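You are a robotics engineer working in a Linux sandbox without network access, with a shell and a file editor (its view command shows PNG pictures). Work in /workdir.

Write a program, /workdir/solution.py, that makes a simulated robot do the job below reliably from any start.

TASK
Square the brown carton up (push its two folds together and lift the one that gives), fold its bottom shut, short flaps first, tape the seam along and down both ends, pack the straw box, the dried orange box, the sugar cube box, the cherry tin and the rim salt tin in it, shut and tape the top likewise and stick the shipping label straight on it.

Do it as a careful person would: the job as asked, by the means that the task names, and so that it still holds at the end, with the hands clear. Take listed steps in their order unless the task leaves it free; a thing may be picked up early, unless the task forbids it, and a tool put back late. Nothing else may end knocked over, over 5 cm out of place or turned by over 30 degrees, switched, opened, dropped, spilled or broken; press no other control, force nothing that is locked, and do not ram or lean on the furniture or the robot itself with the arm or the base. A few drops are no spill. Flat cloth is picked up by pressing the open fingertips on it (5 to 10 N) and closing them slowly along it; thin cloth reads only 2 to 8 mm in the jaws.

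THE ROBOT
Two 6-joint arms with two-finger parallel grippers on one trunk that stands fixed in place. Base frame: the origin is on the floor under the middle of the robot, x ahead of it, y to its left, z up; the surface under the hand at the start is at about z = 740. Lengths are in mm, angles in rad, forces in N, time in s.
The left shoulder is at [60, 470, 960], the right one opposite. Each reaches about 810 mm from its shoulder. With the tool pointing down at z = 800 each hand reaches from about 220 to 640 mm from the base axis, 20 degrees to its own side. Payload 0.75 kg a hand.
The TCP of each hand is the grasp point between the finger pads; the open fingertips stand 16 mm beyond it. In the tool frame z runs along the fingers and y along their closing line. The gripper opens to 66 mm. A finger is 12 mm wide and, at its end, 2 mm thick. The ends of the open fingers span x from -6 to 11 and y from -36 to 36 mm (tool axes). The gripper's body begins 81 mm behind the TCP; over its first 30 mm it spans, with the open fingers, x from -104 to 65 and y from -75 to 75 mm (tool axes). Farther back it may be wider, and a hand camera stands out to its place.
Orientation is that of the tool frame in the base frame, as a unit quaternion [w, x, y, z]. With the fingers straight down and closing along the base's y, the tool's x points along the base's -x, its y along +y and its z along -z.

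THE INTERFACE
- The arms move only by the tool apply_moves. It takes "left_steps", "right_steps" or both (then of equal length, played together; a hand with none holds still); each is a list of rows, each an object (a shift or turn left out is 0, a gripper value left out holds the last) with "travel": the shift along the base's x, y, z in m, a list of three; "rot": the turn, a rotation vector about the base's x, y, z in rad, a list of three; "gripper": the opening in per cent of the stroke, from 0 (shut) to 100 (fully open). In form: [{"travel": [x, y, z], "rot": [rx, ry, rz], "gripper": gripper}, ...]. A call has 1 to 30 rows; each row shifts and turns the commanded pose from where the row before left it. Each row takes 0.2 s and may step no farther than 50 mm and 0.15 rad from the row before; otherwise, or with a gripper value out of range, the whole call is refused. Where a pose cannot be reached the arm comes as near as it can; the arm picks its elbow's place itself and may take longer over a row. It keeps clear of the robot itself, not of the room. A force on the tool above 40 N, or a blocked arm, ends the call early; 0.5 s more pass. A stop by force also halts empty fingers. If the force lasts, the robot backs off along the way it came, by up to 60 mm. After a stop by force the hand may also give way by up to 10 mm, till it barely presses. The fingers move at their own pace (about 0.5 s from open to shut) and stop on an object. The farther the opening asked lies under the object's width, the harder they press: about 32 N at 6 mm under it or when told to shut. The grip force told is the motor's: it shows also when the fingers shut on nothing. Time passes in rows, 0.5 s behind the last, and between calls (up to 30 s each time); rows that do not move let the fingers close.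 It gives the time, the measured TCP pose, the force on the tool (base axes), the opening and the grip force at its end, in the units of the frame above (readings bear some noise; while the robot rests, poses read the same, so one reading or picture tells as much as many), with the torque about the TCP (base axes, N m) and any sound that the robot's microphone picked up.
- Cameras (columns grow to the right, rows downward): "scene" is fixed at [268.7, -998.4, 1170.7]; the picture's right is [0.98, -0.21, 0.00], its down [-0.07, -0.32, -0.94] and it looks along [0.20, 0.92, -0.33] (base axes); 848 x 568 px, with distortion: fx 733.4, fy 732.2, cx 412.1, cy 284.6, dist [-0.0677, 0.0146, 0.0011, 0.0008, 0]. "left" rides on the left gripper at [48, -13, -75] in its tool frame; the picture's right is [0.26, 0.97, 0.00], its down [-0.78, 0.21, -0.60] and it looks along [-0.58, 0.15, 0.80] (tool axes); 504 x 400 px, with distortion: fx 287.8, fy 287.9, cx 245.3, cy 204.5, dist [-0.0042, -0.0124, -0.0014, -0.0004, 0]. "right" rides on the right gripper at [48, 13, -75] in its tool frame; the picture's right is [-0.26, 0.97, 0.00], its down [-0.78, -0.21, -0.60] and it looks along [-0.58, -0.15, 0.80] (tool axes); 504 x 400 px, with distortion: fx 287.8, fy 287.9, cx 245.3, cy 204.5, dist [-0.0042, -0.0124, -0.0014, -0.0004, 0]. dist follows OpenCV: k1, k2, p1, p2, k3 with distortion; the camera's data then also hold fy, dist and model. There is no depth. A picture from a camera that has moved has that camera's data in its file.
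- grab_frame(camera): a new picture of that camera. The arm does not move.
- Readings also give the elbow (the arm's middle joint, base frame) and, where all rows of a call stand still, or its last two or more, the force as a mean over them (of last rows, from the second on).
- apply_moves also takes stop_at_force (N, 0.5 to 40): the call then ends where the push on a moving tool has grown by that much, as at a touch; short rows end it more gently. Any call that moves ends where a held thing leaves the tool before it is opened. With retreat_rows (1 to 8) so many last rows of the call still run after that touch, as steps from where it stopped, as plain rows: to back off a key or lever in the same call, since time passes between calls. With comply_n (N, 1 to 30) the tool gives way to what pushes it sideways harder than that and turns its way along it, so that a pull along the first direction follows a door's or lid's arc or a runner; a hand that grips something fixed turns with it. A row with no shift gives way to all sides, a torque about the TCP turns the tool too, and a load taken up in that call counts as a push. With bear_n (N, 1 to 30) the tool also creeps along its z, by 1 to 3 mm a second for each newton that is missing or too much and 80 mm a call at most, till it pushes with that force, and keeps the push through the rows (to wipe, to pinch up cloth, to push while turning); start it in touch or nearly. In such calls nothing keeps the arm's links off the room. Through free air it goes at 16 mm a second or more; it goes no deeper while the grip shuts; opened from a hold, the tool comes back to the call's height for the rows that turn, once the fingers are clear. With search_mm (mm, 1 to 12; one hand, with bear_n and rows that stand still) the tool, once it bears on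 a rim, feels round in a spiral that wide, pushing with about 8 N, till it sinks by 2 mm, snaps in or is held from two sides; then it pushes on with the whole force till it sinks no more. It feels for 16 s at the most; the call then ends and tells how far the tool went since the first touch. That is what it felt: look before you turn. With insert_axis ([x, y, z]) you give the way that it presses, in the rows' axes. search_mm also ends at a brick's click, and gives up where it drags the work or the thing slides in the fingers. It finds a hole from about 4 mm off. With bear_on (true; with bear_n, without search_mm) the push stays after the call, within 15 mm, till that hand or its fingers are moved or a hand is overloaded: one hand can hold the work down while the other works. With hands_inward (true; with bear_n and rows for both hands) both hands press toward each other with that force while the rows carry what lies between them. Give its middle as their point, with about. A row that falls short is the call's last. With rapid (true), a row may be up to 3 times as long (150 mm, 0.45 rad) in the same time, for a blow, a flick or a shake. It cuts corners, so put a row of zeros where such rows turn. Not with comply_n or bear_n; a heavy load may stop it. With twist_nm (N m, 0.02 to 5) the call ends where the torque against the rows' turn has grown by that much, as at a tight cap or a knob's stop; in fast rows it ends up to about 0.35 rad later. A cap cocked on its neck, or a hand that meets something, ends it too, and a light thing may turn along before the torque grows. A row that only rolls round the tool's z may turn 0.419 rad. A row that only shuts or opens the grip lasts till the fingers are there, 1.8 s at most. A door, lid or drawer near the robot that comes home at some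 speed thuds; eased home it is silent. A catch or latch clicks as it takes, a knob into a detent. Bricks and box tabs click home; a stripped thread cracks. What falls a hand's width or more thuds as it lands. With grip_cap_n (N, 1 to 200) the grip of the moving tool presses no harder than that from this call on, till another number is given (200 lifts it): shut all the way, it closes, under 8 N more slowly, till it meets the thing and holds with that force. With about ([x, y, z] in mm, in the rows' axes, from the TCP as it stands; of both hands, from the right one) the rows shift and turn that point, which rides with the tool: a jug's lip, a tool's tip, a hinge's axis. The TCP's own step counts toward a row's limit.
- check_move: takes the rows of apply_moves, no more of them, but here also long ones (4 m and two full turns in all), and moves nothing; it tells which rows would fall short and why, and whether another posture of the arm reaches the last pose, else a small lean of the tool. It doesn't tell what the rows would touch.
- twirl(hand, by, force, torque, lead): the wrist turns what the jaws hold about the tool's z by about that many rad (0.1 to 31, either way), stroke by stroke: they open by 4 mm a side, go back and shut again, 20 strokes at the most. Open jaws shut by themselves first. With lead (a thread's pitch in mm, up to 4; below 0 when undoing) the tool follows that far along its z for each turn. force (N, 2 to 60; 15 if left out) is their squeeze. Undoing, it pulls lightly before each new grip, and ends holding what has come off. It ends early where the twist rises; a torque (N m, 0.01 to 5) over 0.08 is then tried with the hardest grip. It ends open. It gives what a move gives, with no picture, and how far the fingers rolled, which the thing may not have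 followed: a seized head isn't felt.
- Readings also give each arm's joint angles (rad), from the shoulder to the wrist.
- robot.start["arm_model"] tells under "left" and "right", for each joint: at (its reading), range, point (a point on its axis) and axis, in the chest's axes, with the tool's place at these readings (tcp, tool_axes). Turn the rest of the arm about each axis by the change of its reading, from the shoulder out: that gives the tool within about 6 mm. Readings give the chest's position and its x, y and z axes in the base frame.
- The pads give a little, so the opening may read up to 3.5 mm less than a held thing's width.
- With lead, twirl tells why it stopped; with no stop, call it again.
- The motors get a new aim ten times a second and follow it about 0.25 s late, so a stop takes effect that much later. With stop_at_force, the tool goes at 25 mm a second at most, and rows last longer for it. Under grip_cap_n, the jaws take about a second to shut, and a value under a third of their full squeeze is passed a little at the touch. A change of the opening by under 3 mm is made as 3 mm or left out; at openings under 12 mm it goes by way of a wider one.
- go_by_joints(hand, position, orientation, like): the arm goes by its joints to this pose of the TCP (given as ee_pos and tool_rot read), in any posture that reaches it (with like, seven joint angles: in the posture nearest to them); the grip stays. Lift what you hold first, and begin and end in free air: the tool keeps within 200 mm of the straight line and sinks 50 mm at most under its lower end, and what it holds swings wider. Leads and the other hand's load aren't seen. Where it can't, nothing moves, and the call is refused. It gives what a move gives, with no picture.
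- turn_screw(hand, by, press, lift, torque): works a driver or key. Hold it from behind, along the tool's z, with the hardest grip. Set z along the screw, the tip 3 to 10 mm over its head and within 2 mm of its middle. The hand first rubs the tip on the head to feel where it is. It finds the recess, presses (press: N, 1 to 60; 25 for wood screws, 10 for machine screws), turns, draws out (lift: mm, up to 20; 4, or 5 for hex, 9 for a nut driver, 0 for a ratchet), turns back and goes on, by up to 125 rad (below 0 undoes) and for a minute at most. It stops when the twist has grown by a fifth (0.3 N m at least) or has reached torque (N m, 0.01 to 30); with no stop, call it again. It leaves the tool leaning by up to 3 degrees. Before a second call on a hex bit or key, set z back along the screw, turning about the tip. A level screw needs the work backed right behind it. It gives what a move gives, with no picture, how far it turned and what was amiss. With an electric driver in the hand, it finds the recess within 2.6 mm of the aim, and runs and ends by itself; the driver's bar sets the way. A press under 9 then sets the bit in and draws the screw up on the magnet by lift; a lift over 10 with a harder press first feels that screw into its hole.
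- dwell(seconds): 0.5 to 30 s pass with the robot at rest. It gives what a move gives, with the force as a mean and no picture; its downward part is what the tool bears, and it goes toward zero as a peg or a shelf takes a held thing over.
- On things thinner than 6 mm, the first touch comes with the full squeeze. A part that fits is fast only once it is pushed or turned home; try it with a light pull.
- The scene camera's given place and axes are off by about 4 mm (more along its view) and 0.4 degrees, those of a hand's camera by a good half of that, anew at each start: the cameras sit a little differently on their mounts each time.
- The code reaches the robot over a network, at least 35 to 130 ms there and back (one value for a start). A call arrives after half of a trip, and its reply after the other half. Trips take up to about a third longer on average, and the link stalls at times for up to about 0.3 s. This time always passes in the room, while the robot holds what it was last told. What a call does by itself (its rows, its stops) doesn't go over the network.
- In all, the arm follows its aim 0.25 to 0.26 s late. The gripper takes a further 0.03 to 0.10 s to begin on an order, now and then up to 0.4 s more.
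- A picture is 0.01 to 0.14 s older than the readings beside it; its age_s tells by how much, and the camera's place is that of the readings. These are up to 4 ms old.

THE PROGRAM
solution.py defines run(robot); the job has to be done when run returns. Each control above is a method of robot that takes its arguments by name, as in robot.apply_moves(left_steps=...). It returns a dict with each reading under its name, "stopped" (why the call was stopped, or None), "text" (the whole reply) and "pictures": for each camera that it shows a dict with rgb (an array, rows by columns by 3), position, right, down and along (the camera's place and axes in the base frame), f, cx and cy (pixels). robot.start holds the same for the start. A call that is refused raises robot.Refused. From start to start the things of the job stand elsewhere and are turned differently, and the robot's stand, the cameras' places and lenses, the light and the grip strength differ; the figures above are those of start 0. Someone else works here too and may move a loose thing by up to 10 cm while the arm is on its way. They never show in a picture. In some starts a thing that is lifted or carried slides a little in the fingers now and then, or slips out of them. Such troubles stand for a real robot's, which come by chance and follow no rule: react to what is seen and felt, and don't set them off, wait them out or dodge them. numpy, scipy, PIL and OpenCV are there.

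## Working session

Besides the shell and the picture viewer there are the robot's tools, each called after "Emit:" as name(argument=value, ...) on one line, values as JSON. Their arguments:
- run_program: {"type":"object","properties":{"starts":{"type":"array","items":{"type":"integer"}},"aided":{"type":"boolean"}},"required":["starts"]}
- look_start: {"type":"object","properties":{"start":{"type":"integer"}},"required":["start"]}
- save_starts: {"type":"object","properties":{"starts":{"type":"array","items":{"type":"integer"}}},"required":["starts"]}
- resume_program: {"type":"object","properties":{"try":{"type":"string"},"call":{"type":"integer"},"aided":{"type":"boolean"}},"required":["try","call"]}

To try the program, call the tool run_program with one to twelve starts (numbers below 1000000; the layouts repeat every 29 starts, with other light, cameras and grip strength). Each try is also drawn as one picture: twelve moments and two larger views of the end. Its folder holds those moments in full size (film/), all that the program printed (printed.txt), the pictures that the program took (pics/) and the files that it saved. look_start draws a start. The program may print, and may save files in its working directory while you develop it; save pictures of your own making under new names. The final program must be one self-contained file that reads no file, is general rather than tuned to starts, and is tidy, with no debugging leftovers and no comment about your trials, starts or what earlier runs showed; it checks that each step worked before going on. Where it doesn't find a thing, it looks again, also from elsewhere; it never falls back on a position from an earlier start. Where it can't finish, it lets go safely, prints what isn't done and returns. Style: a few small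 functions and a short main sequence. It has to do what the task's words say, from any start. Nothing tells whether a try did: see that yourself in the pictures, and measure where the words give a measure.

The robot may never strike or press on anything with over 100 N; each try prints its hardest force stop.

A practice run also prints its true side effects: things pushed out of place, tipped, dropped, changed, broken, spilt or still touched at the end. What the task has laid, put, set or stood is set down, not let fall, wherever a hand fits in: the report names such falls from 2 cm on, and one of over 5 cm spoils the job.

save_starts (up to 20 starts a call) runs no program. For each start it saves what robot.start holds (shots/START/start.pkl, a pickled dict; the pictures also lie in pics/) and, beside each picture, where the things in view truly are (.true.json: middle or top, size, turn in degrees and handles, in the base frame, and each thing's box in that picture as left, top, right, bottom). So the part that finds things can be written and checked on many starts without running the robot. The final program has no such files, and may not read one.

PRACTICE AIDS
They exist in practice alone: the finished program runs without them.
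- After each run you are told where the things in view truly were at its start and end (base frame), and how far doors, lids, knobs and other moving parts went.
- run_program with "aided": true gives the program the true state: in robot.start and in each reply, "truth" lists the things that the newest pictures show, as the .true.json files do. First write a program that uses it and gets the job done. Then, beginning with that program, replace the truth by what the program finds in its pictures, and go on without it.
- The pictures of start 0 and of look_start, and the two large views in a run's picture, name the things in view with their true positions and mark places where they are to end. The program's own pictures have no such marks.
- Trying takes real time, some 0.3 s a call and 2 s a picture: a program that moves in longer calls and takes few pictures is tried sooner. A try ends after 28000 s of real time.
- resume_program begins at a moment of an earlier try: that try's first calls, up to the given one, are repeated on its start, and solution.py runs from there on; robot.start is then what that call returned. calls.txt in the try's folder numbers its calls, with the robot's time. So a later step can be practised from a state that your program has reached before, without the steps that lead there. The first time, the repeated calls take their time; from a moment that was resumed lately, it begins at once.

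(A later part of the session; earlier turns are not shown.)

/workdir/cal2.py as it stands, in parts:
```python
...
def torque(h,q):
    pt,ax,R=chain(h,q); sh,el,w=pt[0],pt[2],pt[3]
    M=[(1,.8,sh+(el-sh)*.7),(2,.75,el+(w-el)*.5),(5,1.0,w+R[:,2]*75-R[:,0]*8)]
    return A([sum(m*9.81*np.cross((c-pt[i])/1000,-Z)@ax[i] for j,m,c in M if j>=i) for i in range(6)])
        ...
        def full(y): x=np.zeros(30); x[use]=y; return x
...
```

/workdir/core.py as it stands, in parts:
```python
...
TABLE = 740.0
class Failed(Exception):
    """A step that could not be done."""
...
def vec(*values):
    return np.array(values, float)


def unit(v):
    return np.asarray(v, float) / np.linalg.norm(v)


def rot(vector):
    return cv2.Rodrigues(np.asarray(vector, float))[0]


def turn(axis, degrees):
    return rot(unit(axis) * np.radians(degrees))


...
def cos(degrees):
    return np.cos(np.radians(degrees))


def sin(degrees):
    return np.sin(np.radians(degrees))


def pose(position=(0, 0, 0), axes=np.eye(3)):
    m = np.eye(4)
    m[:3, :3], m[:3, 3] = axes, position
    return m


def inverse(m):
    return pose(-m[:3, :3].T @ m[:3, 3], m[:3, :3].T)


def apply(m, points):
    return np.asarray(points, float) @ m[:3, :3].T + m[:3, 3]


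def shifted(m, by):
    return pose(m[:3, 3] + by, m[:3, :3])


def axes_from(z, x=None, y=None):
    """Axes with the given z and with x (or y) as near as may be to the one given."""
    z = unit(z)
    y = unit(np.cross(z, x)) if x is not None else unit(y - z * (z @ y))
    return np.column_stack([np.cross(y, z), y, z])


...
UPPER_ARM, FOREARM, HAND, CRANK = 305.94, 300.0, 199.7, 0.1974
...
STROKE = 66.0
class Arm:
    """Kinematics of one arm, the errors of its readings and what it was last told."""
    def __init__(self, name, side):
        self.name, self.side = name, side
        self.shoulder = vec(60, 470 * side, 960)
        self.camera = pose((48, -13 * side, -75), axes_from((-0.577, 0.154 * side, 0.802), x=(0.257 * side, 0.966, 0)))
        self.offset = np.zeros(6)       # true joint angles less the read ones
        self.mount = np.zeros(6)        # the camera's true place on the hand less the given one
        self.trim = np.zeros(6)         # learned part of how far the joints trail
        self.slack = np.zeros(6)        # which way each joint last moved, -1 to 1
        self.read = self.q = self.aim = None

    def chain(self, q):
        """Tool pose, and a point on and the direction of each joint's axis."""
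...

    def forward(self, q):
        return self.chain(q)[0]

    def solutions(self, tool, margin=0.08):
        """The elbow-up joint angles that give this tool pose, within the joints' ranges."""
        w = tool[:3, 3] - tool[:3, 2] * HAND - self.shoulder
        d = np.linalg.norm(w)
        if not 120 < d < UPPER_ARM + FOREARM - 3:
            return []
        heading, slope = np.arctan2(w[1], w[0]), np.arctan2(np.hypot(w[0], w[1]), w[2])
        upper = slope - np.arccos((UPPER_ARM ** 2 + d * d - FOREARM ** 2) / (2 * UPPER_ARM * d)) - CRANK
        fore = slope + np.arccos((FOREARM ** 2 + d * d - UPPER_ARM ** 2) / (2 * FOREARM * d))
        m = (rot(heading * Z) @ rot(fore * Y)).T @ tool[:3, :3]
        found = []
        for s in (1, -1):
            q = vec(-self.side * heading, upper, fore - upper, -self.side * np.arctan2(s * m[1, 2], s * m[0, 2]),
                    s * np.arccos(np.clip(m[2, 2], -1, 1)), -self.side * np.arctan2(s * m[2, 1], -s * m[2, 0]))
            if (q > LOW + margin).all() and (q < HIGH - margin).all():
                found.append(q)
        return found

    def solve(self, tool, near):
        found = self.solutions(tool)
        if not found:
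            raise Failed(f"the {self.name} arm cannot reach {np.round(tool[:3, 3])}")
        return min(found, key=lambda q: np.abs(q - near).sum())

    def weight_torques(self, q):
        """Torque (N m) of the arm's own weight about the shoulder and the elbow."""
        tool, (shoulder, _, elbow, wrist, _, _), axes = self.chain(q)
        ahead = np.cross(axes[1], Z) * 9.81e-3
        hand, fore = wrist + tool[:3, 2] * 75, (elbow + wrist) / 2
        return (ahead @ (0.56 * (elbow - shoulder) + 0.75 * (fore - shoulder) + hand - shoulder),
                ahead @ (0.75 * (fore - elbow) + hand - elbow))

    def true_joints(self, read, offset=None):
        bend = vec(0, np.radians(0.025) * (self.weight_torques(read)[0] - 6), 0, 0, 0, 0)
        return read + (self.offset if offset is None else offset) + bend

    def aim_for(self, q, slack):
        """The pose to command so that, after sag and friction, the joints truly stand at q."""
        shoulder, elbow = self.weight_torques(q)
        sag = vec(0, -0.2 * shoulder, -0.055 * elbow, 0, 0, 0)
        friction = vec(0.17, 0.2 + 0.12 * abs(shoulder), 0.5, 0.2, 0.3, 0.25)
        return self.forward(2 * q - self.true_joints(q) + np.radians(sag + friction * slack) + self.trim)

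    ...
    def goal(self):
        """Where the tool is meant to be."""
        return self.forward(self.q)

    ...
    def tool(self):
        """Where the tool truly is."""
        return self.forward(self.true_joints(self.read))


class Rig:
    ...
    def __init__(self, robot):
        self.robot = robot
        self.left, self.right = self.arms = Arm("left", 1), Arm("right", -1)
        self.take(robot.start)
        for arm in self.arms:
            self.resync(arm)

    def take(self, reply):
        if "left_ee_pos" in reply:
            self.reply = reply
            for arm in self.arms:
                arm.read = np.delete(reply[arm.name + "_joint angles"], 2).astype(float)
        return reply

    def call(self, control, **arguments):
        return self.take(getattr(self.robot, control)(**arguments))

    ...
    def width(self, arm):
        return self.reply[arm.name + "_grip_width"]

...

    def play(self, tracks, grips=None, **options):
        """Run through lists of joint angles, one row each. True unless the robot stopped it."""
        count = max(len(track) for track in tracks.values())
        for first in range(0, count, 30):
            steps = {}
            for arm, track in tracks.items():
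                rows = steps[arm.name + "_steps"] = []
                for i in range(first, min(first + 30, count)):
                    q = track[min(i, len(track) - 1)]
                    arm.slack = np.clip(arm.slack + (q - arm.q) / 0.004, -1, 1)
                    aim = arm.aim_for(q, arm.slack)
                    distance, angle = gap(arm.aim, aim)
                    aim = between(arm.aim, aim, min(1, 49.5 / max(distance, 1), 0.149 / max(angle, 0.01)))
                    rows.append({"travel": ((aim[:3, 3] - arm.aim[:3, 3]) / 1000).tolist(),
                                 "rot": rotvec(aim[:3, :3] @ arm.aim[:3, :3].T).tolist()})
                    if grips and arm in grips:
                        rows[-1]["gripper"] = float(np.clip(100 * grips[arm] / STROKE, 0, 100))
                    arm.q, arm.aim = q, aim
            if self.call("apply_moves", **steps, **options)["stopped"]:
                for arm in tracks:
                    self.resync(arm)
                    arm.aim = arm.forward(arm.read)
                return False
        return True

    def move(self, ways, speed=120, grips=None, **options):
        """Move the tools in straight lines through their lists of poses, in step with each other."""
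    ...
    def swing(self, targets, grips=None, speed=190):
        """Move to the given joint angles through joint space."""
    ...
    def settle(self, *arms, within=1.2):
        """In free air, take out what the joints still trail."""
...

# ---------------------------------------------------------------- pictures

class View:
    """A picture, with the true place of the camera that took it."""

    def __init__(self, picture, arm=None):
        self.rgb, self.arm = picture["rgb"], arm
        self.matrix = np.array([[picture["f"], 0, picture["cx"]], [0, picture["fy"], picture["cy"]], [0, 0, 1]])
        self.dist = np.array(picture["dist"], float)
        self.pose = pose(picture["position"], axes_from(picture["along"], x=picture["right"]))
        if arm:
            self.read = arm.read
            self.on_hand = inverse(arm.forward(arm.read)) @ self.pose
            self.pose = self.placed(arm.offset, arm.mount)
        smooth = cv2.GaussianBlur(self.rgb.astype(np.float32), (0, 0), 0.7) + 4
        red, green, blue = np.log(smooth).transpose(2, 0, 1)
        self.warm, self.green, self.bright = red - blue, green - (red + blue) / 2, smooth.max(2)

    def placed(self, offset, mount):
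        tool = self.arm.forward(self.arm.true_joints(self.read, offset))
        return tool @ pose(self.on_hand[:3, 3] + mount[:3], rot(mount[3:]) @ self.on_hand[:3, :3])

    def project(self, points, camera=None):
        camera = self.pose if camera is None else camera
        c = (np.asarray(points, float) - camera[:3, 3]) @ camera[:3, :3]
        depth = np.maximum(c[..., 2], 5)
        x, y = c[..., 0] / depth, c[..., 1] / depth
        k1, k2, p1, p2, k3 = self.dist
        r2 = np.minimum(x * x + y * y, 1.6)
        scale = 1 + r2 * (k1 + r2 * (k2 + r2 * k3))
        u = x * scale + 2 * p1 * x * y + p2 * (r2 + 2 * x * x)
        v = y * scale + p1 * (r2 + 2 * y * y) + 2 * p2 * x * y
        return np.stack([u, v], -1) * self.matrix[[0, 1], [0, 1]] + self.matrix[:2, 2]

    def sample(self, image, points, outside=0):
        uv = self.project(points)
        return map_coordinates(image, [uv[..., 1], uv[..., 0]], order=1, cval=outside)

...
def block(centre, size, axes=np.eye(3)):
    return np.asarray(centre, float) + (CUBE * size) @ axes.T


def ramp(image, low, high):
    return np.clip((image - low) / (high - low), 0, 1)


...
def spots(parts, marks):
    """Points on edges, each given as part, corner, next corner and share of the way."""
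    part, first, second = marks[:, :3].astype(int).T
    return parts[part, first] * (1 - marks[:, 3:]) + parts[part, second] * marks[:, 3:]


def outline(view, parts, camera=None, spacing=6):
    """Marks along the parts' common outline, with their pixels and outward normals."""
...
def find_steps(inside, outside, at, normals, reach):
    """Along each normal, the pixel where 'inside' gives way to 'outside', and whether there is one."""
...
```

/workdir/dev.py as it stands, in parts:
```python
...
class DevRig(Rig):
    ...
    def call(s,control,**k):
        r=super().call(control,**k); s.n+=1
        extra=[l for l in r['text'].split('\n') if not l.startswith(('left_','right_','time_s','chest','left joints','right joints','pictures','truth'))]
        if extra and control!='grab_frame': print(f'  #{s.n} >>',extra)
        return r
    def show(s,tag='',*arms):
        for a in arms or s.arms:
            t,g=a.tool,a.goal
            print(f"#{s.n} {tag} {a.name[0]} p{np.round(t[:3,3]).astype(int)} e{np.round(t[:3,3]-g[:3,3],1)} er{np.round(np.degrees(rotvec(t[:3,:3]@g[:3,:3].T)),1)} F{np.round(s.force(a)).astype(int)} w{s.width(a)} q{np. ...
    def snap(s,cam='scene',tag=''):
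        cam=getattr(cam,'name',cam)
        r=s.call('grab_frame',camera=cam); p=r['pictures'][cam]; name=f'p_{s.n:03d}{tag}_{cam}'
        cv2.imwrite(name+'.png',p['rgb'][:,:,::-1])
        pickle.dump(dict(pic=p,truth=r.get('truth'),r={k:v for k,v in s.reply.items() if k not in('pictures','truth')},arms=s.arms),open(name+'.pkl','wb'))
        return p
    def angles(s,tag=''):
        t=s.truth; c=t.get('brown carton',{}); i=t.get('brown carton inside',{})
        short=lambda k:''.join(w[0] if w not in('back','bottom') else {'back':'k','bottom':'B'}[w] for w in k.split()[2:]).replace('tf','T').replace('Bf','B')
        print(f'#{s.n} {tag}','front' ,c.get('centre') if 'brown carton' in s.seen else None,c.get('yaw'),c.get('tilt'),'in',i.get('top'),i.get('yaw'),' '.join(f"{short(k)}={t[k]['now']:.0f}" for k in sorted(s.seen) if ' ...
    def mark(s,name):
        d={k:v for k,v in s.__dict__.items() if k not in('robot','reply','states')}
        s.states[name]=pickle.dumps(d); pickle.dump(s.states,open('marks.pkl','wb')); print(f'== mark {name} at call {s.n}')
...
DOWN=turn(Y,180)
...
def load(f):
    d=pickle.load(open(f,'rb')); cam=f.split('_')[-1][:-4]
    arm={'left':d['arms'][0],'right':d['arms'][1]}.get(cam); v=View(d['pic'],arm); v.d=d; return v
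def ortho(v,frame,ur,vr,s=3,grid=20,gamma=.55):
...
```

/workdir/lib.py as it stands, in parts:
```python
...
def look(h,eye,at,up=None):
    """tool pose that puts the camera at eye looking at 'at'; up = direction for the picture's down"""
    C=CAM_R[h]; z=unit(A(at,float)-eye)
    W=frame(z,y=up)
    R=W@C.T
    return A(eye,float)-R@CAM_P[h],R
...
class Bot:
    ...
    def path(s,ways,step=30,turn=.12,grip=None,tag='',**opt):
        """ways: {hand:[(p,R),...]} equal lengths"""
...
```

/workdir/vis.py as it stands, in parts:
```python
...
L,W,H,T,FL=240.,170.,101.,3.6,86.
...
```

```bash
cd /workdir
python3 - <<'E'
s=open('core.py').read()
s=s.replace('''        self.trim = np.zeros(6)  ''','''        self.tip = np.zeros(3)          # the fingers' true place on the hand less the given one
        self.trim = np.zeros(6)  ''')
s=s.replace('''    def forward(self, q):
        return self.chain(q)[0]
''','''    def nominal(self, q):
        return self.chain(q)[0]

    def forward(self, q):
        return self.nominal(q) @ pose(self.tip)
''')
s=s.replace("w = tool[:3, 3] - tool[:3, 2] * HAND - self.shoulder","w = apply(tool, -self.tip - Z * HAND) - self.shoulder")
s=s.replace("return self.forward(2 * q -","return self.nominal(2 * q -")
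s=s.replace("arm.aim = arm.forward(arm.read)","arm.aim = arm.nominal(arm.read)")
s=s.replace("inverse(arm.forward(arm.read))","inverse(arm.nominal(arm.read))")
a=s.index("    def true_joints"); b=s.index("    def aim_for")
s=s[:a]+'''    def true_joints(self, read):
        return read + self.offset + vec(0, np.radians(0.025) * (self.weight_torques(read)[0] - 6), 0, 0, 0, 0)

'''+s[b:]
s=s.replace('''            self.pose = self.placed(arm.offset, arm.mount)
''','''            self.place()
''')
a=s.index("    def placed("); b=s.index("    def project(")
s=s[:a]+'''    def place(self):
        """Work out a hand camera's true pose from what is known of its arm's errors."""
        arm = self.arm
        self.mounted = pose(self.on_hand[:3, 3] + arm.mount[:3], rot(arm.mount[3:]) @ self.on_hand[:3, :3])
        self.tool = arm.forward(arm.true_joints(self.read))
        self.pose = self.tool @ self.mounted

    def balance(self, tone=None):
        """Make the colours relative to the table's; without a guess at its tone, find it beside the carton's."""
        grid = np.stack(np.meshgrid(np.arange(280, 660, 5.0), np.arange(-480, 520, 5.0), [TABLE]), -1).reshape(-1, 3)
        warm, green, bright = (self.sample(image, grid) for image in (self.warm, self.green, self.bright))
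        lit = (bright > 60) & (np.abs(green) < 0.13)
        if tone is None:
            levels = np.arange(-0.2, 1.0, 0.01)
            table, card = ((np.abs(warm[lit, None] - levels - d) < 0.05).sum(0) for d in (0, CARD_WARMTH))
            tone = vec(levels[np.argmax(table * (card + 0.1 * lit.sum()))], 0.02)
        table = lit & (np.abs(warm - tone[0]) < 0.09)
        if table.sum() > 150:
            tone = vec(np.median(warm[table]), np.median(green[table]))
        self.warm, self.green = self.warm - tone[0], self.green - tone[1]
        return tone

    def cardboard(self):
        """How much each pixel looks like the carton, and how much like the table."""
        plain = ramp(np.abs(self.green - 0.01), 0.17, 0.1)
        warm = ramp(self.warm, 0.02, CARD_WARMTH - 0.02)
        return (warm * plain * ramp(self.warm, 0.72, 0.58) * ramp(self.bright, 28, 42),
                (1 - warm) * ramp(self.bright, 45, 60))

'''+s[b:]
s=s.replace("# ---------------------------------------------------------------- pictures\n","# ---------------------------------------------------------------- pictures\n\nCARD_WARMTH = 0.35      # log(red / blue) of the carton, above the table's\n\n")
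s=s.replace('''        self.take(robot.start)
''','''        self.tones = {}
        self.take(robot.start)
''')
s=s.replace('''    def play(self, tracks''','''    def look(self, arm=None):
        """A new picture from a hand's camera, or from the scene's."""
        name = arm.name if arm else "scene"
        view = View(self.call("grab_frame", camera=name)["pictures"][name], arm)
        self.tones.setdefault(name, view.balance(self.tones.get(name)))
        return view

    def play(self, tracks''')
s+='''

def fit(views, build, start, sigma, reaches, colours, spacing=6):
    """Adjust the numbers of a shape, build(numbers), until its outline lies on the pictures' edges.

    Returns the numbers and the share of the outline's visible marks that found their edge."""
    numbers, images = np.array(start, float), [colours(view) for view in views]
    for reach in reaches:
        parts, matches, seen = build(numbers), [], 0
        for view, (inside, outside) in zip(views, images):
            marks, at, normals = outline(view, parts, spacing=spacing)
            if len(marks):
                found, edge = find_steps(inside, outside, at, normals, reach)
                matches.append((view, marks[found], edge[found], normals[found]))
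                seen += (map_coordinates(inside + outside, [at[:, 1], at[:, 0]], order=0) > 0.5).sum()

        def misses(x):
            shape = build(x)
            return np.concatenate([((view.project(spots(shape, marks)) - edge) * normals).sum(1)
                                   for view, marks, edge, normals in matches] + [(x - start) / sigma])

        numbers = least_squares(misses, numbers, loss="soft_l1", f_scale=max(0.5, reach / 8),
                                x_scale=sigma, max_nfev=8).x
    return numbers, (np.abs(misses(numbers)[:-len(numbers)]) < 1.5).sum() / max(seen, 25)


# ---------------------------------------------------------------- the carton's shape

LENGTH, WIDTH, BOARD, FLAP = 240.0, 170.0, 3.6, 86.0
HINGE_HEIGHTS = 51.0, 47.0      # of the long and the short flaps, from the walls' middle


def carton_parts(square, bottom=(0, 0, 0, 0), top=(0, 0, 0, 0)):
    """Walls and flaps round the carton's middle: x along it, y across it, z to its top.

    square is the angle at the folds; the flaps' angles go front, right, back, left, and 90 is shut."""
    across = vec(-cos(square), sin(square), 0) * WIDTH / 2
    corners = [X * LENGTH / 2 - across, -X * LENGTH / 2 - across, -X * LENGTH / 2 + across, X * LENGTH / 2 + across]
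    parts = []
    for i in range(4):
        first, second = corners[i], corners[(i + 1) % 4]
        span, along, height = np.linalg.norm(second - first), unit(second - first), HINGE_HEIGHTS[i % 2]
        inward = vec(along[1], -along[0], 0)
        middle = (first + second - inward * BOARD) / 2
        parts.append(block(middle, (span, BOARD, 2 * height), np.column_stack([along, inward, Z])))
        for end, angle in ((-Z, bottom[i]), (Z, top[i])):
            out, face = end * cos(angle) + inward * sin(angle), inward * cos(angle) - end * sin(angle)
            parts.append(block(middle + end * height + out * FLAP / 2, (span - 4, BOARD, FLAP),
                               np.column_stack([along, face, out])))
    return np.array(parts)


def on_table(x, y, heading, z=0):
    return pose((x, y, TABLE + z), turn(Z, heading))


LYING = np.column_stack([Y, Z, X])      # the carton on its front wall, its top away from the robot
FLAT = apply(pose(Z * (BOARD + WIDTH / 2 * sin(2)), LYING), carton_parts(2))
FINGERTIPS = np.array([[(x, side * (STROKE / 2 + y), z)
                        for z, xs, ys in ((16, (-1.2, 8.6), (0, 1.5)), (-6, (-7, 12.9), (1, 11.7)))
                        for x in xs for y in ys] for side in (1, -1)])


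# ---------------------------------------------------------------- finding the flat carton, and calibrating on it

def find_flat_carton(views):
    """x, y and heading of the rectangle that holds the most cardboard, with the least round it."""
    xs, ys = np.arange(60, 900, 5.0), np.arange(-520, 560, 5.0)
    grid = np.stack([*np.meshgrid(xs, ys, indexing="ij"), np.full((len(xs), len(ys)), TABLE + 10)], -1)
    evidence = np.clip(sum(view.sample(np.subtract(*view.cardboard()), grid) for view in views), -1, 1)
    patch = np.stack([*np.meshgrid(*[np.arange(-280, 281, 5.0)] * 2, indexing="ij"), np.zeros((113, 113))], -1)
    best = (0, None)
    for heading in range(-45, 46, 3):
        local = np.abs(patch @ turn(Z, heading))
        beyond = np.maximum(local[..., 0] - HINGE_HEIGHTS[0] - FLAP, local[..., 1] - (LENGTH + WIDTH) / 2)
        kernel = (beyond < 0) - 1.0 * ((beyond >= 0) & (beyond < 30))
        score = cv2.filter2D(evidence, -1, kernel / (beyond < 0).sum(), borderType=cv2.BORDER_CONSTANT)
        i, j = np.unravel_index(score.argmax(), score.shape)
        best = max(best, (score[i, j], (xs[i], ys[j], heading)), key=lambda entry: entry[0])
    return np.array(best[1]) if best[0] > 0.6 else None


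def fit_fingers(arm, views):
    """Find the camera's place on the hand from where the open fingertips show."""
    for reach in (18, 8, 4, 3):
        matches = []
        for view in views:
            view.place()
            marks, at, normals = outline(view, FINGERTIPS, view.mounted, spacing=4)
            light = ramp(view.bright / np.percentile(view.bright[:150], 70), 0.35, 0.8)
            found, edge = find_steps(1 - light, light, at, normals, reach)
            found &= spots(FINGERTIPS, marks)[:, 2] > -4
            matches.append((view, spots(FINGERTIPS, marks[found]), edge[found], normals[found]))

        def misses(x):
            return np.concatenate([((view.project(points, shifted(view.mounted, x - arm.mount[:3])) - edge) * normals)
                                   .sum(1) for view, points, edge, normals in matches] + [x / 2.5])

        arm.mount[:3] = least_squares(misses, arm.mount[:3], loss="soft_l1", f_scale=0.5).x


def fit_arms(arms, views, place):
    """Find the errors of the arms' readings, and the flat carton's place, from pictures of it."""
    spread = np.r_[np.radians([1, 0.7, 0.7, 2, 2, 2, 0.25, 0.25, 0.25]), 1.5, 1.5, 1.5]
    sigma, start = np.r_[100, 100, 20, spread, spread], np.r_[place, np.zeros(24)]
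    numbers, images = start, [view.cardboard() for view in views]

    def adopt(x):
        for arm, errors in zip(arms, x[3:].reshape(2, -1)):
            arm.offset, arm.mount[3:], arm.tip = np.split(errors, (6, 9))
        for view in views:
            view.place()
        return apply(on_table(*x[:3]), FLAT)

    for reach in (36, 24, 12, 6, 3, 3):
        parts, matches = adopt(numbers), []
        for view, (inside, outside) in zip(views, images):
            marks, at, normals = outline(view, parts, spacing=9)
            found, edge = find_steps(inside, outside, at, normals, reach)
            matches.append((view, marks[found], edge[found], normals[found]))

        def misses(x):
            shape = adopt(x)
            return np.concatenate([((view.project(spots(shape, marks)) - edge) * normals).sum(1)
                                   for view, marks, edge, normals in matches] + [2 * (x - start) / sigma])

        numbers = least_squares(misses, numbers, loss="soft_l1", f_scale=max(0.5, reach / 8),
                                x_scale=sigma, max_nfev=5).x
    left = np.abs(misses(numbers)[:-len(numbers)])
    return numbers[:3], (left < 1.5).sum() / len(views)
'''
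open('core.py','w').write(s)
E
cat > cal5.py <<'E'
from dev import *
import glob,time
for run,tr in(('006_start0',(475,35)),('006_start3',(425,85))):
  for sub in [slice(0,36),slice(0,8),slice(8,16),slice(16,24),slice(24,32)]:
    arms=Arm('left',1),Arm('right',-1); V=[]; t0=time.time()
    for a in arms:
        tone=None;vs=[]
        for f in sorted(glob.glob(f'runs/{run}/p_*_{a.name}.pkl'))[sub]:
            d=pickle.load(open(f,'rb')); a.read=np.delete(d['r'][a.name+'_joint angles'],2); v=View(d['pic'],a); t=v.balance(tone); tone=t if tone is None else tone; vs.append(v)
        fit_fingers(a,vs); V+=vs
    p=find_flat_carton([V[0],V[1],V[-1]]); q,ok=fit_arms(arms,V,p)
    print(run,p,q-[tr[0],tr[1]-85,0],round(ok),round(time.time()-t0))
    for a in arms:
        P=[(450,150*a.side,760),(400,-20*a.side,900)]; e=[]
        if sub.stop==36: ref=getattr(sys,'ref',{}); ref[a.name]=a; sys.ref=ref
        for pp,Rr in zip(P,[DOWN,turn(Z,-50*a.side)@turn(Y,100)]):
            r=sys.ref[a.name]; qq=r.solutions(pose(pp,Rr))[0]-r.offset; e.append((a.forward(a.true_joints(qq))-r.forward(r.true_joints(qq)))[:3,3])
        print('   ',np.degrees(a.offset),a.mount[:3].round(1),np.degrees(a.mount[3:]),a.tip.round(1),np.round(e,1).ravel())
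E
python3 cal5.py
```

```text
006_start0 [460. -40.   0.] [ 3.91 -2.1  -0.25] 90 17
    [ 0.39 -0.28  0.05 -0.13 -2.07  0.02] [0.9 1.7 0. ] [-0.04 -0.3   0.01] [ 1.1 -0.7 -0.5] [0. 0. 0. 0. 0. 0.]
    [ 1.08 -0.01 -0.06 -3.1  -1.03  1.81] [-2.   0.2  3.6] [-0.19 -0.19  0.01] [ 0.2 -0.4  0.1] [0. 0. 0. 0. 0. 0.]
006_start0 [465. -35.   0.] [ 4.82 -1.92 -0.29] 88 3
    [ 0.27 -0.45  0.15 -0.14 -2.07 -0.14] [0.6 2.  1.2] [-0.22 -0.26  0.01] [ 0.5 -2.1 -0.3] [ 1.2 -0.5  1.  -0.1 -0.1  1.7]
    [ 1.06 -0.06 -0.09 -3.13 -1.05  1.85] [-2.8  0.3  4. ] [-0.21 -0.15  0.02] [ 0.4 -0.4 -0.1] [ 0.3  0.1  0.7  0.  -0.   0.5]
006_start0 [470. -60.  -3.] [ 2.79 -0.93 -0.22] 87 4
    [ 0.36 -0.33  0.17 -0.09 -2.04 -0.  ] [0.9 1.9 0.1] [-0.   -0.32  0.01] [ 1.6 -0.6 -0.8] [-1.   0.6  0.3 -0.2  1.  -0.8]
    [ 1.23 -0.1  -0.   -3.1  -1.04  1.89] [-2.3  0.1  2.4] [-0.16 -0.1  -0.  ] [-0.4  0.3  1.2] [-0.3  1.8 -0.6 -1.2  2.2  1. ]
006_start0 [470. -35.   0.] [ 5.17 -3.78 -0.53] 91 4
    [ 0.41 -0.46  0.08 -0.12 -2.1  -0.08] [1.1 1.5 0.8] [-0.08 -0.23  0.01] [-0.1 -0.2  0.7] [ 1.4 -0.   0.3  1.1 -0.9  2.7]
    [ 0.9   0.08 -0.14 -3.13 -0.99  1.93] [-1.4  0.3  4.5] [-0.28 -0.26  0.02] [ 0.2 -0.8 -1.1] [ 1.1 -1.6  0.7  1.2 -1.9 -0.3]
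006_start0 [460. -45.  -3.] [ 5.02 -3.77 -0.18] 89 3
    [ 0.34  0.01 -0.25 -0.05 -2.03  0.05] [ 0.7  1.8 -0.3] [-0.05 -0.15  0.01] [-0.3 -1.5 -0. ] [ 2.1 -1.1 -1.7  1.  -1.5  0. ]
    [ 0.87  0.09 -0.17 -3.12 -0.96  1.61] [-1.9  0.8  2.9] [-0.06 -0.15  0.01] [ 0.1 -0.4  0.5] [ 1.4 -1.4 -0.8  2.2 -0.5 -0.5]
006_start3 [420.  10.   0.] [0.57 1.05 0.15] 90 16
    [ 0.62 -0.09  0.27 -1.9  -0.84 -0.18] [ 1.5 -0.2 -1.3] [-0.01  0.01  0.01] [ 0.7 -0.4 -1.2] [0. 0. 0. 0. 0. 0.]
    [ 0.63 -0.31  0.31 -0.74 -1.08 -0.7 ] [-1.6 -1.4  1.9] [-0.01 -0.07 -0.03] [ 0.1  0.9 -1.7] [0. 0. 0. 0. 0. 0.]
006_start3 [425.   0.   0.] [ 0.07  0.56 -0.11] 90 4
    [ 0.71 -0.13  0.22 -1.93 -0.81 -0.17] [ 1.3  0.1 -1.3] [-0.16  0.13  0.01] [-0.3 -1.9 -0.9] [ 0.7 -2.2  0.2 -1.5 -2.1  1.5]
    [ 0.62 -0.29  0.34 -0.76 -1.06 -0.45] [-2.  -1.4  1.5] [-0.14 -0.15 -0.01] [ 0.8  0.9 -1.9] [-0.9 -0.3 -0.1 -0.2 -0.4 -1.1]
006_start3 [420.  -5.   0.] [0.18 1.47 0.15] 92 4
    [ 0.62 -0.19  0.38 -1.94 -0.84 -0.24] [ 1.7 -0.3 -1.1] [ 0.04 -0.07  0.  ] [ 1.3  0.  -1.2] [-0.8  0.9  0.4  0.1  0.7 -0.3]
    [ 0.66 -0.48  0.46 -0.76 -1.15 -0.72] [-2.3 -1.4  1.7] [-0.02  0.03 -0.02] [-0.2  0.9 -1.2] [ 0.   0.1  0.3 -0.1  0.2  1.2]
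006_start3 [420.   0.   0.] [ 1.77 -0.01  0.18] 89 4
    [ 0.59 -0.25  0.26 -1.89 -0.86 -0.23] [ 1.4 -0.2 -0.8] [ 0.02  0.01 -0.  ] [ 0.4  0.2 -0. ] [ 1.   0.4  0.3  1.7 -0.5  1.9]
    [ 0.47 -0.35  0.35 -0.78 -1.07 -0.81] [-1.6 -1.7  1.5] [-0.02 -0.04 -0.02] [ 0.2  0.8 -1.3] [ 0.8 -1.4 -0.2  1.6 -0.8  0. ]
006_start3 [425.  -5.   0.] [ 1.14  1.94 -0.02] 92 4
    [ 0.51  0.06  0.2  -1.87 -0.81 -0.41] [ 1.5 -0.1 -1.7] [-0.03  0.03  0.01] [ 1.  -0.2 -1.6] [ 0.   1.1 -0.6  0.9  1.1 -1.5]
    [ 0.62 -0.33  0.25 -0.7  -1.07 -0.63] [-1.2 -1.   2.3] [-0.04 -0.13 -0.02] [-0.1  0.3 -1.1] [ 0.5 -0.3 -0.2  1.2  0.2  0.7]
```

```bash
cd /workdir; cat >> core.py <<'E'


DOWN = turn(Y, 180)


def viewpoint(arm, eye, target, down):
    """The tool pose that puts the camera at eye, with target above the picture's middle."""
    axes = axes_from(np.subtract(target, eye), y=np.asarray(down, float)) @ turn(X, -10)
    return pose(eye, axes) @ inverse(arm.camera)


def parked(arm):
    return arm.solve(pose((290, 440 * arm.side, 1100), turn(Z, -20 * arm.side) @ DOWN), vec(0, 0, 1.5, 0, 1.5, 0))


def park(rig, *arms):
    rig.swing({arm: parked(arm) for arm in arms}, {arm: STROKE for arm in arms})


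def varied_postures(arm, target, count):
    """Joint angles that show the target to the arm's camera and differ as much as may be."""
    chance, found = np.random.default_rng(0), []
    for _ in range(1500):
        eye = chance.uniform((220, -60, 1040), (480, 430, 1260)) * (1, arm.side, 1)
        tool = viewpoint(arm, eye, target, turn(Z, chance.uniform(-180, 180)) @ X)
        if tool[2, 3] > 980 and tool[0, 3] < 500 and tool[2, 2] < -0.3:
            found += [q for q in arm.solutions(tool, 0.35) if q[4] > 0.35 and abs(q[3]) < 1.5 and abs(q[5]) < 2]
    found, chosen = np.array(found), [parked(arm)]
    for _ in range(count):
        apart = np.linalg.norm((found[:, None] - np.array(chosen)) * (3, 3, 2, 1, 1, 0.7), axis=2).min(1)
        chosen.append(found[apart.argmax()])
    return sorted(chosen[1:], key=lambda q: q[5])


def survey(rig):
    """Find the flat carton and calibrate both arms on it. Returns its x, y and heading, and the pictures."""
    park(rig, *rig.arms)
    views, place = [], None
    for across in (0, 150, -150):
        for arm in rig.arms:
            tool = viewpoint(arm, (330, 170 * arm.side + across, 1230), (440, across, TABLE), X)
            for q in arm.solutions(tool)[:1]:
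                rig.swing({arm: q})
                views.append(rig.look(arm))
                park(rig, arm)
        place = find_flat_carton(views)
        if place is not None:
            break
    else:
        raise Failed("the flat carton was not found")
    for arm in rig.arms:
        for q in varied_postures(arm, vec(*place[:2], TABLE), 8):
            rig.swing({arm: q})
            views.append(rig.look(arm))
        park(rig, arm)
        fit_fingers(arm, [view for view in views if view.arm is arm])
    place, matched = fit_arms(rig.arms, views, place)
    if matched < 35:
        raise Failed("the arms could not be calibrated on the carton")
    for arm in rig.arms:
        arm.q = arm.true_joints(arm.q)
    rig.settle(*rig.arms)
    return place, views
E
python3 - <<'E'
s=open('/workdir/dev.py').read()
s=s.replace("    def angles(s","""    def look(s,arm=None,tag=''):
        name=arm.name if arm else 'scene'
        view=View(s.snap(name,tag),arm); s.tones.setdefault(name,view.balance(s.tones.get(name))); return view
    def angles(s""")
s=s.replace("v=View(d['pic'],arm); v.d=d","v=View(d['pic'],arm); v.d=d; v.balance(d.get('tones',{}).get(cam))")
s=s.replace("arms=s.arms)","arms=s.arms,tones=s.tones)")
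s=s.replace("if not l.startswith(('left_'","if not l.startswith(('stops so far','left_'")
open('/workdir/dev.py','w').write(s)
E
cat > ex.py <<'E'
from dev import *
def pusher(contact,push,lean):
    """open fingers side by side; their +x edge at the tip touches contact, pushing along push"""
    z=push*sin(lean)-Z*cos(lean)
    return pose(contact,axes_from(z,x=push))@pose((-8.6,0,-16))
def square(g,F,top=110):
    L,R=g.arms; e=F[:3,1]; c=F[:3,3]
    lf=c+e*205; 
    def lp(th,back=0): 
        lean=np.interp(th,[40,90,130],[12,20,55]); return pusher(lf+e*back+Z*(1.5+10*sin(lean)),-e,lean)
    def rp(th,back=0):
        lean=np.interp(th,[2,30,90,130],[14,25,25,25]); below=np.interp(th,[2,40],[5,22])
        fold=lf-e*(240+170*cos(th)+3.6*sin(th))+Z*(3.6+170*sin(th))
        ramp_=lean-11
        return pusher(fold-Z*below+e*(below*np.tan(np.radians(ramp_))*(th<90)+np.interp(th,[2,40],[6,0])-back),e,lean)
    g.swing({L:L.solve(shifted(lp(2,8),Z*120),L.q),R:R.solve(shifted(rp(2,14),Z*120),R.q)})
    g.move({L:[shifted(lp(2,8),Z*15)],R:[shifted(rp(2,14),Z*15)]}); g.settle(L,R)
    g.move({L:[lp(2,8)],R:[rp(2,14)]},speed=50); g.show('down')
    g.move({L:[lp(2)],R:[rp(2)]},speed=25); g.show('press'); g.angles(); g.snap()
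    last=2
    for th in(10,25,50,75,90,top):
        ths=np.linspace(last,th,4)[1:]; last=th
        g.move({L:[lp(t) for t in ths],R:[rp(t) for t in ths]},speed=60); g.show(f'th{th}',R); g.angles()
        if th in(25,75,top): g.snap()
    ths=np.linspace(top,80,5)[1:]
    g.move({L:[lp(top) for t in ths],R:[rp(t) for t in ths]},speed=40); g.angles('back')
    g.call('dwell',seconds=3); g.angles('dwell'); g.snap()
E
cat > solution.py <<'E'
import sys; sys.path.insert(0,'/workdir')
from ex import *
def run(robot):
    g=DevRig(robot); place,views=survey(g); g.mem['place']=place; print(place,[(np.degrees(a.offset),a.tip) for a in g.arms]); g.show(); g.mark('survey')
    square(g,on_table(*place))
E
```

```text
(no output)
```

Emit:
run_program(starts=[0], aided=true)

```text
start 0: the program ran to its end; ended at 127 s after 66 calls; force stops 0; side effects: none; picture: runs/010_start0/film.png
truly, at the start (base frame, mm): brown carton middle [475.0, 35.0, 742.0], turned -90.0 degrees; straw box middle [310.0, 156.0, 753.0], turned -89.0 degrees; brown carton inside top [430.0, 35.0, 828.0], turned -90.0 degrees; dried orange box middle [402.0, 339.0, 757.0], turned -90.0 degrees; sugar cube box middle [507.0, 465.0, 755.0], turned -127.0 degrees; cherry tin middle [587.0, 300.0, 760.0], turned 159.0 degrees; rim salt tin middle [646.0, 207.0, 754.0], turned -94.0 degrees; shipping label middle [565.0, -505.0, 815.0], turned -90.0 degrees; brown carton left bottom flap middle [385.0, 70.0, 749.0], turned to 0.0 degrees (shut 90.0, open 0.0); brown carton left wall middle [475.0, 70.0, 749.0], turned to 2.0 degrees (shut 90.0, open 0.0); brown carton front bottom flap middle [381.0, 35.0, 742.0], turned to 0.0 degrees (shut 90.0, open 0.0); brown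 carton back bottom flap middle [381.0, -135.0, 752.0], turned to 0.0 degrees (shut 90.0, open 0.0); brown carton right bottom flap middle [385.0, -170.0, 745.0], turned to -0.0 degrees (shut 90.0, open 0.0); brown carton left top flap middle [565.0, 70.0, 749.0], turned to 0.0 degrees (shut 90.0, open 0.0); brown carton back wall middle [475.0, -135.0, 752.0], turned to 178.0 degrees (shut 90.0, open 0.0); brown carton front top flap middle [569.0, 35.0, 742.0], turned to 0.0 degrees (shut 90.0, open 0.0)
truly, at the end (base frame, mm): straw box middle [310.0, 156.0, 753.0], turned -89.0 degrees; brown carton inside top [431.0, 37.0, 828.0], turned -90.0 degrees; dried orange box middle [402.0, 339.0, 757.0], turned -90.0 degrees; sugar cube box middle [507.0, 465.0, 755.0], turned -127.0 degrees; cherry tin middle [587.0, 300.0, 760.0], turned 159.0 degrees; rim salt tin middle [646.0, 207.0, 754.0], turned -94.0 degrees; shipping label middle [565.0, -505.0, 815.0], turned -90.0 degrees; brown carton left wall middle [476.0, 71.0, 749.0], turned to 2.0 degrees (shut 90.0, open 0.0); brown carton left bottom flap middle [386.0, 72.0, 749.0], turned to 0.0 degrees (shut 90.0, open 0.0); brown carton left top flap middle [566.0, 71.0, 749.0], turned to 0.0 degrees (shut 90.0, open 0.0); brown carton back wall middle [474.0, -134.0, 752.0], turned to 178.0 degrees (shut 90.0, open 0.0); brown carton front bottom flap middle [382.0, 37.0, 742.0], turned to 0.0 degrees (shut 90.0, open 0.0); brown carton front top flap middle [569.0, 36.0, 742.0], turned to 0.0 degrees (shut 90.0, open 0.0); brown carton right wall middle [474.0, -169.0, 745.0], turned to 2.0 degrees (shut 90.0, open 0.0); brown carton back top flap middle [568.0, -134.0, 752.0], turned to 0.0 degrees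 (shut 90.0, open 0.0); brown carton back bottom flap middle [381.0, -133.0, 752.0], turned to 0.0 degrees (shut 90.0, open 0.0)
truly, parts that move: brown carton left bottom flap turns from 90 (shut) to 0 (open) degrees: 0 at the start, 0 to 0 on the way, 0 at the end; brown carton left wall turns from 90 (shut) to 0 (open) degrees: 2 at the start, 2 to 2 on the way, 2 at the end; brown carton front bottom flap turns from 90 (shut) to 0 (open) degrees: 0 at the start, 0 to 0 on the way, 0 at the end; brown carton back bottom flap turns from 90 (shut) to 0 (open) degrees: 0 at the start, 0 to 0 on the way, 0 at the end; brown carton right bottom flap turns from 90 (shut) to 0 (open) degrees: -0 at the start, -0 to -0 on the way, -0 at the end; brown carton left top flap turns from 90 (shut) to 0 (open) degrees: 0 at the start, 0 to 0 on the way, 0 at the end; brown carton back wall turns from 90 (shut) to 0 (open) degrees: 178 at the start, 178 to 178 on the way, 178 at the end; brown carton front top flap turns from 90 (shut) to 0 (open) degrees: 0 at the start, 0 to 0 on the way, 0 at the end
[478.73 -52.13  -0.23] [(array([ 0.38, -0.18, -0.01, -0.1 , -2.01,  0.02]), array([ 0.45,  0.95, -2.53])), (array([ 1.08,  0.05, -0.09, -3.12, -1.06,  1.75]), array([ 0.06, -0.6 , -0.04]))]
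#46  l p[ 296  440 1103] e[-0.2  0.6 -0.7] er[ 0.2  0.3 -0.2] F[ 1  0 -5] w65.9 q[ 0.1 -0.4  1.8 -0.   1.7 -0.2]
#46  r p[ 295 -447 1101] e[-0.1 -0.9  0.4] er[-0.   0.1  0.1] F[ 1 -1 -6] w65.9 q[ 0.1 -0.4  1.8  0.   1.7 -0.2]
== mark survey at call 46
#52 down l p[479 175 759] e[-0.7  2.4  1.7] er[0.1 0.4 0.3] F[-6  4  7] w65.9 q[0.5 0.8 1.4 0.2 0.9 2. ]
#52 down r p[ 478 -276  767] e[0.6 1.5 9.5] er[-0.  -0.4 -0.1] F[-1  0  7] w65.9 q[0.3 0.6 1.7 0.4 0.8 1.6]
#53 press l p[483 168 758] e[3.5 3.7 1.1] er[0.3 0.2 0.7] F[-10   8   4] w65.9 q[0.5 0.8 1.4 0.2 0.9 2. ]
#53 press r p[ 481 -267  765] e[ 3.2 -3.8  6.9] er[-0.  -0.4 -1.3] F[-8 -5  3] w65.9 q[0.3 0.6 1.7 0.4 0.8 1.7]
#53  front None -90.0 0 in [431.0, 38.0, 828.0] -91.0 kT=0 kw=178 fT=0 lB=0 lT=0 lw=2 rB=-0 rw=2
#55 th10 r p[ 479 -263  786] e[ 0.8 -0.4  8.3] er[-0.2 -0.  -0.9] F[ 9  4 -5] w65.9 q[0.3 0.6 1.7 0.5 0.8 1.6]
#55  front None -90.0 0 in [431.0, 38.0, 828.0] -90.0 kT=0 kw=178 fT=0 lB=0 lT=0 lw=2 rB=-0 rw=2
#56 th25 r p[ 479 -254  819] e[ 0.7 -2.4  7.7] er[-0.2 -0.1 -0.4] F[10  4 -4] w65.9 q[0.3 0.5 1.7 0.6 0.9 1.5]
#56  front None -90.0 0 in [431.0, 38.0, 828.0] -90.0 kw=178 fB=0 fT=0 lB=0 lT=0 lw=2 rB=-0 rw=2
#58 th50 r p[ 478 -212  870] e[ 0.2 -3.6  6.8] er[-0.2 -0.  -0.9] F[ 0 -1 -6] w65.9 q[0.4 0.5 1.6 0.6 1.  1.7]
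#58  front None -90.0 0 in [431.0, 37.0, 828.0] -90.0 kT=0 kw=178 fB=0 fT=0 lB=0 lT=0 lw=2 rB=-0 rw=2
#59 th75 r p[ 479 -147  905] e[ 0.2 -3.7  8. ] er[-0.2  0.  -1.1] F[-10  -5  -1] w65.9 q[0.5 0.5 1.4 0.5 1.  1.9]
#59  front None -90.0 0 in [431.0, 37.0, 828.0] -90.0 kB=0 kT=0 kw=178 fB=0 fT=0 lB=0 lT=0 lw=2 rw=2
#61 th90 r p[ 479 -109  910] e[ 0.5 -3.9  7.8] er[-0.2 -0.1 -1.3] F[-10  -6  -2] w65.9 q[0.6 0.6 1.3 0.5 1.1 2. ]
#61  front None -90.0 0 in [431.0, 37.0, 828.0] -90.0 kB=0 kT=0 kw=178 fB=0 fT=0 lB=0 lT=0 lw=2 rw=2
#62 th110 r p[480 -51 902] e[ 1.  -3.6  9.4] er[-0.2 -0.1 -1.1] F[-12 -10  -1] w65.9 q[0.7 0.7 1.1 0.4 1.1 2.1]
#62  front None -90.0 0 in [431.0, 37.0, 828.0] -90.0 kB=0 kT=0 kw=178 fB=0 fT=0 lB=0 lT=0 lw=2 rw=2
#64 back front None -90.0 0 in [431.0, 37.0, 828.0] -90.0 kB=0 kT=0 kw=178 fB=0 fT=0 lB=0 lT=0 lw=2 rw=2
#65 dwell front None -90.0 0 in [431.0, 37.0, 828.0] -90.0 kB=0 kT=0 kw=178 fB=0 fT=0 lB=0 lT=0 lw=2 rw=2
```

```bash
cd /workdir; cat > solution.py <<'E'
import sys; sys.path.insert(0,'/workdir')
from ex import *
def run(robot):
    g=DevRig(robot); log=[]
    for a in g.arms:
        a.q=parked(a); a.aim=a.aim_for(a.q,a.slack); x,y,z,w=Rotation.from_matrix(a.aim[:3,:3]).as_quat()
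        r=g.call('go_by_joints',hand=a.name,position=a.aim[:3,3].tolist(),orientation=[w,x,y,z]); g.show('gbj',a); print(r['time_s'])
    rng=np.random.default_rng(2)
    for seg in range(40):
        tg={}
        for a in g.arms:
            while 1:
                p=vec(rng.uniform(300,560),a.side*rng.uniform(170,500),rng.uniform(900,1100))
                s=[q for q in a.solutions(pose(p,rot(rng.normal(0,.4,3)*[1,1,2])@DOWN),.2) if q[2]>.4 and q[4]>.4 and abs(q[5])<2 and abs(q[3])<1.5]
                if s: break
            tg[a]=s[0]
        q0={a:a.q for a in g.arms}
        for t in [.02,.06,.5,.96,1]:
            g.swing({a:q0[a]+(tg[a]-q0[a])*t for a in g.arms},speed=190 if seg%2 else 70)
            log.append([dict(q=a.q,t=a.true_joints(a.read),slack=a.slack,aim=a.aim,read=a.read,e=a.tool[:3,3]-a.goal[:3,3],k=t,seg=seg) for a in g.arms])
    pickle.dump(log,open('log.pkl','wb'))
E
cat > cal6.py <<'E'
from dev import *
from cal2 import torque
import glob
for f in sorted(glob.glob('runs/011*/log.pkl')):
  log=pickle.load(open(f,'rb'))
  for k,a in enumerate((Arm('left',1),Arm('right',-1))):
    d=[e[k] for e in log]; PE=np.array([e['e'] for e in d]); print(f,a.name,PE.mean(0),PE.std(0),np.abs(PE).max(0),[np.linalg.norm(PE[j::5],axis=1).mean().round(1) for j in range(5)])
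    E=np.degrees([a.solve(e['aim'],e['q'])-e['read'] for e in d]); S=np.array([e['slack'] for e in d]); T=np.array([torque(a.name,e['read']) for e in d]); sp=np.array([e['seg']%2 for e in d]); kk=np.array([e['k']>.1 for e in d])
    for i in range(6):
        M=np.c_[np.ones(len(d)),T[:,i],S[:,i],S[:,i]*abs(T[:,i]),S[:,i]*sp]; c=np.linalg.lstsq(M[kk],E[kk,i],rcond=1e-3)[0]; print('  ',i,c.round(3),(M@c-E[:,i])[kk].std().round(2),(M@c-E[:,i])[~kk].std().round(2))
E
```

```text
(no output)
```

Emit:
run_program(starts=[0], aided=true)

```text
start 0: the program ran to its end; ended at 347 s after 202 calls; force stops 0; side effects: none; picture: runs/011_start0/film.png
truly, at the start (base frame, mm): brown carton middle [475.0, 35.0, 742.0], turned -90.0 degrees; straw box middle [310.0, 156.0, 753.0], turned -89.0 degrees; brown carton inside top [430.0, 35.0, 828.0], turned -90.0 degrees; dried orange box middle [402.0, 339.0, 757.0], turned -90.0 degrees; sugar cube box middle [507.0, 465.0, 755.0], turned -127.0 degrees; cherry tin middle [587.0, 300.0, 760.0], turned 159.0 degrees; rim salt tin middle [646.0, 207.0, 754.0], turned -94.0 degrees; shipping label middle [565.0, -505.0, 815.0], turned -90.0 degrees; brown carton left bottom flap middle [385.0, 70.0, 749.0], turned to 0.0 degrees (shut 90.0, open 0.0); brown carton left wall middle [475.0, 70.0, 749.0], turned to 2.0 degrees (shut 90.0, open 0.0); brown carton front bottom flap middle [381.0, 35.0, 742.0], turned to 0.0 degrees (shut 90.0, open 0.0); brown carton back bottom flap middle [381.0, -135.0, 752.0], turned to 0.0 degrees (shut 90.0, open 0.0); brown carton right bottom flap middle [385.0, -170.0, 745.0], turned to -0.0 degrees (shut 90.0, open 0.0); brown carton left top flap middle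 [565.0, 70.0, 749.0], turned to 0.0 degrees (shut 90.0, open 0.0); brown carton back wall middle [475.0, -135.0, 752.0], turned to 178.0 degrees (shut 90.0, open 0.0); brown carton front top flap middle [569.0, 35.0, 742.0], turned to 0.0 degrees (shut 90.0, open 0.0)
truly, at the end (base frame, mm): brown carton middle [475.0, 35.0, 742.0], turned -90.0 degrees; straw box middle [310.0, 156.0, 753.0], turned -89.0 degrees; brown carton inside top [430.0, 35.0, 828.0], turned -90.0 degrees; dried orange box middle [402.0, 339.0, 757.0], turned -90.0 degrees; sugar cube box middle [507.0, 465.0, 755.0], turned -127.0 degrees; cherry tin middle [587.0, 300.0, 760.0], turned 159.0 degrees; rim salt tin middle [646.0, 207.0, 754.0], turned -94.0 degrees; shipping label middle [565.0, -505.0, 815.0], turned -90.0 degrees; brown carton right wall middle [475.0, -170.0, 745.0], turned to 2.0 degrees (shut 90.0, open 0.0); brown carton back wall middle [475.0, -135.0, 752.0], turned to 178.0 degrees (shut 90.0, open 0.0); brown carton right bottom flap middle [385.0, -170.0, 745.0], turned to -0.0 degrees (shut 90.0, open 0.0); brown carton back bottom flap middle [381.0, -135.0, 752.0], turned to 0.0 degrees (shut 90.0, open 0.0); red tape gun middle [514.0, -363.0, 769.0], turned 5.0 degrees; brown carton back top flap middle [569.0, -135.0, 752.0], turned to 0.0 degrees (shut 90.0, open 0.0); brown carton front bottom flap middle [381.0, 35.0, 742.0], turned to 0.0 degrees (shut 90.0, open 0.0); brown carton front top flap middle [569.0, 35.0, 742.0], turned to 0.0 degrees (shut 90.0, open 0.0)
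truly, parts that move: brown carton left bottom flap turns from 90 (shut) to 0 (open) degrees: 0 at the start, 0 to 0 on the way, 0 at the end; brown carton left wall turns from 90 (shut) to 0 (open) degrees: 2 at the start, 2 to 2 on the way, 2 at the end; brown carton front bottom flap turns from 90 (shut) to 0 (open) degrees: 0 at the start, 0 to 0 on the way, 0 at the end; brown carton back bottom flap turns from 90 (shut) to 0 (open) degrees: 0 at the start, 0 to 0 on the way, 0 at the end; brown carton right bottom flap turns from 90 (shut) to 0 (open) degrees: -0 at the start, -0 to -0 on the way, -0 at the end; brown carton left top flap turns from 90 (shut) to 0 (open) degrees: 0 at the start, 0 to 0 on the way, 0 at the end; brown carton back wall turns from 90 (shut) to 0 (open) degrees: 178 at the start, 178 to 178 on the way, 178 at the end; brown carton front top flap turns from 90 (shut) to 0 (open) degrees: 0 at the start, 0 to 0 on the way, 0 at the end
#1 gbj l p[ 294  438 1099] e[ 4.3 -2.1 -1.5] er[0.2 0.5 0.1] F[ 8 -2  4] w65.9 q[ 0.1 -0.4  1.8 -0.   1.7 -0.2]
1.5
#2 gbj r p[ 293 -439 1100] e[ 2.7  1.1 -0.3] er[0.  0.5 0.1] F[7 1 5] w65.9 q[ 0.1 -0.4  1.8  0.   1.7 -0.2]
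3.3
```

```bash
cd /workdir; python3 cal6.py
```

```text
runs/011_start0/log.pkl left [-0.79  0.33 -0.71] [1.   0.81 1.68] [3.29 2.64 5.8 ] [np.float64(2.2), np.float64(1.8), np.float64(2.0), np.float64(2.4), np.float64(2.3)]
   0 [-0.   -0.    0.19  0.   -0.  ] 0.13 0.14
   1 [-0.37 -0.12  0.45  0.09  0.05] 0.16 0.2
   2 [-0.12 -0.08  0.83 -0.1  -0.08] 0.27 0.26
   3 [ 0.06 -0.76  0.11  0.22  0.05] 0.17 0.16
   4 [ 0.07 -0.49  0.26 -0.12  0.01] 0.24 0.22
   5 [ 0.02  0.15  0.31  0.99 -0.03] 0.22 0.21
runs/011_start0/log.pkl right [-0.34 -1.62  0.77] [0.77 1.01 1.31] [2.02 3.84 5.3 ] [np.float64(2.5), np.float64(2.7), np.float64(2.5), np.float64(2.2), np.float64(2.2)]
   0 [0.27 0.   0.18 0.   0.05] 0.15 0.18
   1 [-0.   -0.17  0.34  0.09  0.07] 0.17 0.24
   2 [ 0.15 -0.1   0.25  0.03  0.14] 0.23 0.27
   3 [-0.04 -0.84  0.12  0.01  0.09] 0.2 0.23
   4 [-0.14 -0.75  0.15 -0.16  0.07] 0.22 0.24
   5 [ 0.33  1.02  0.15 -0.83  0.07] 0.29 0.31
```

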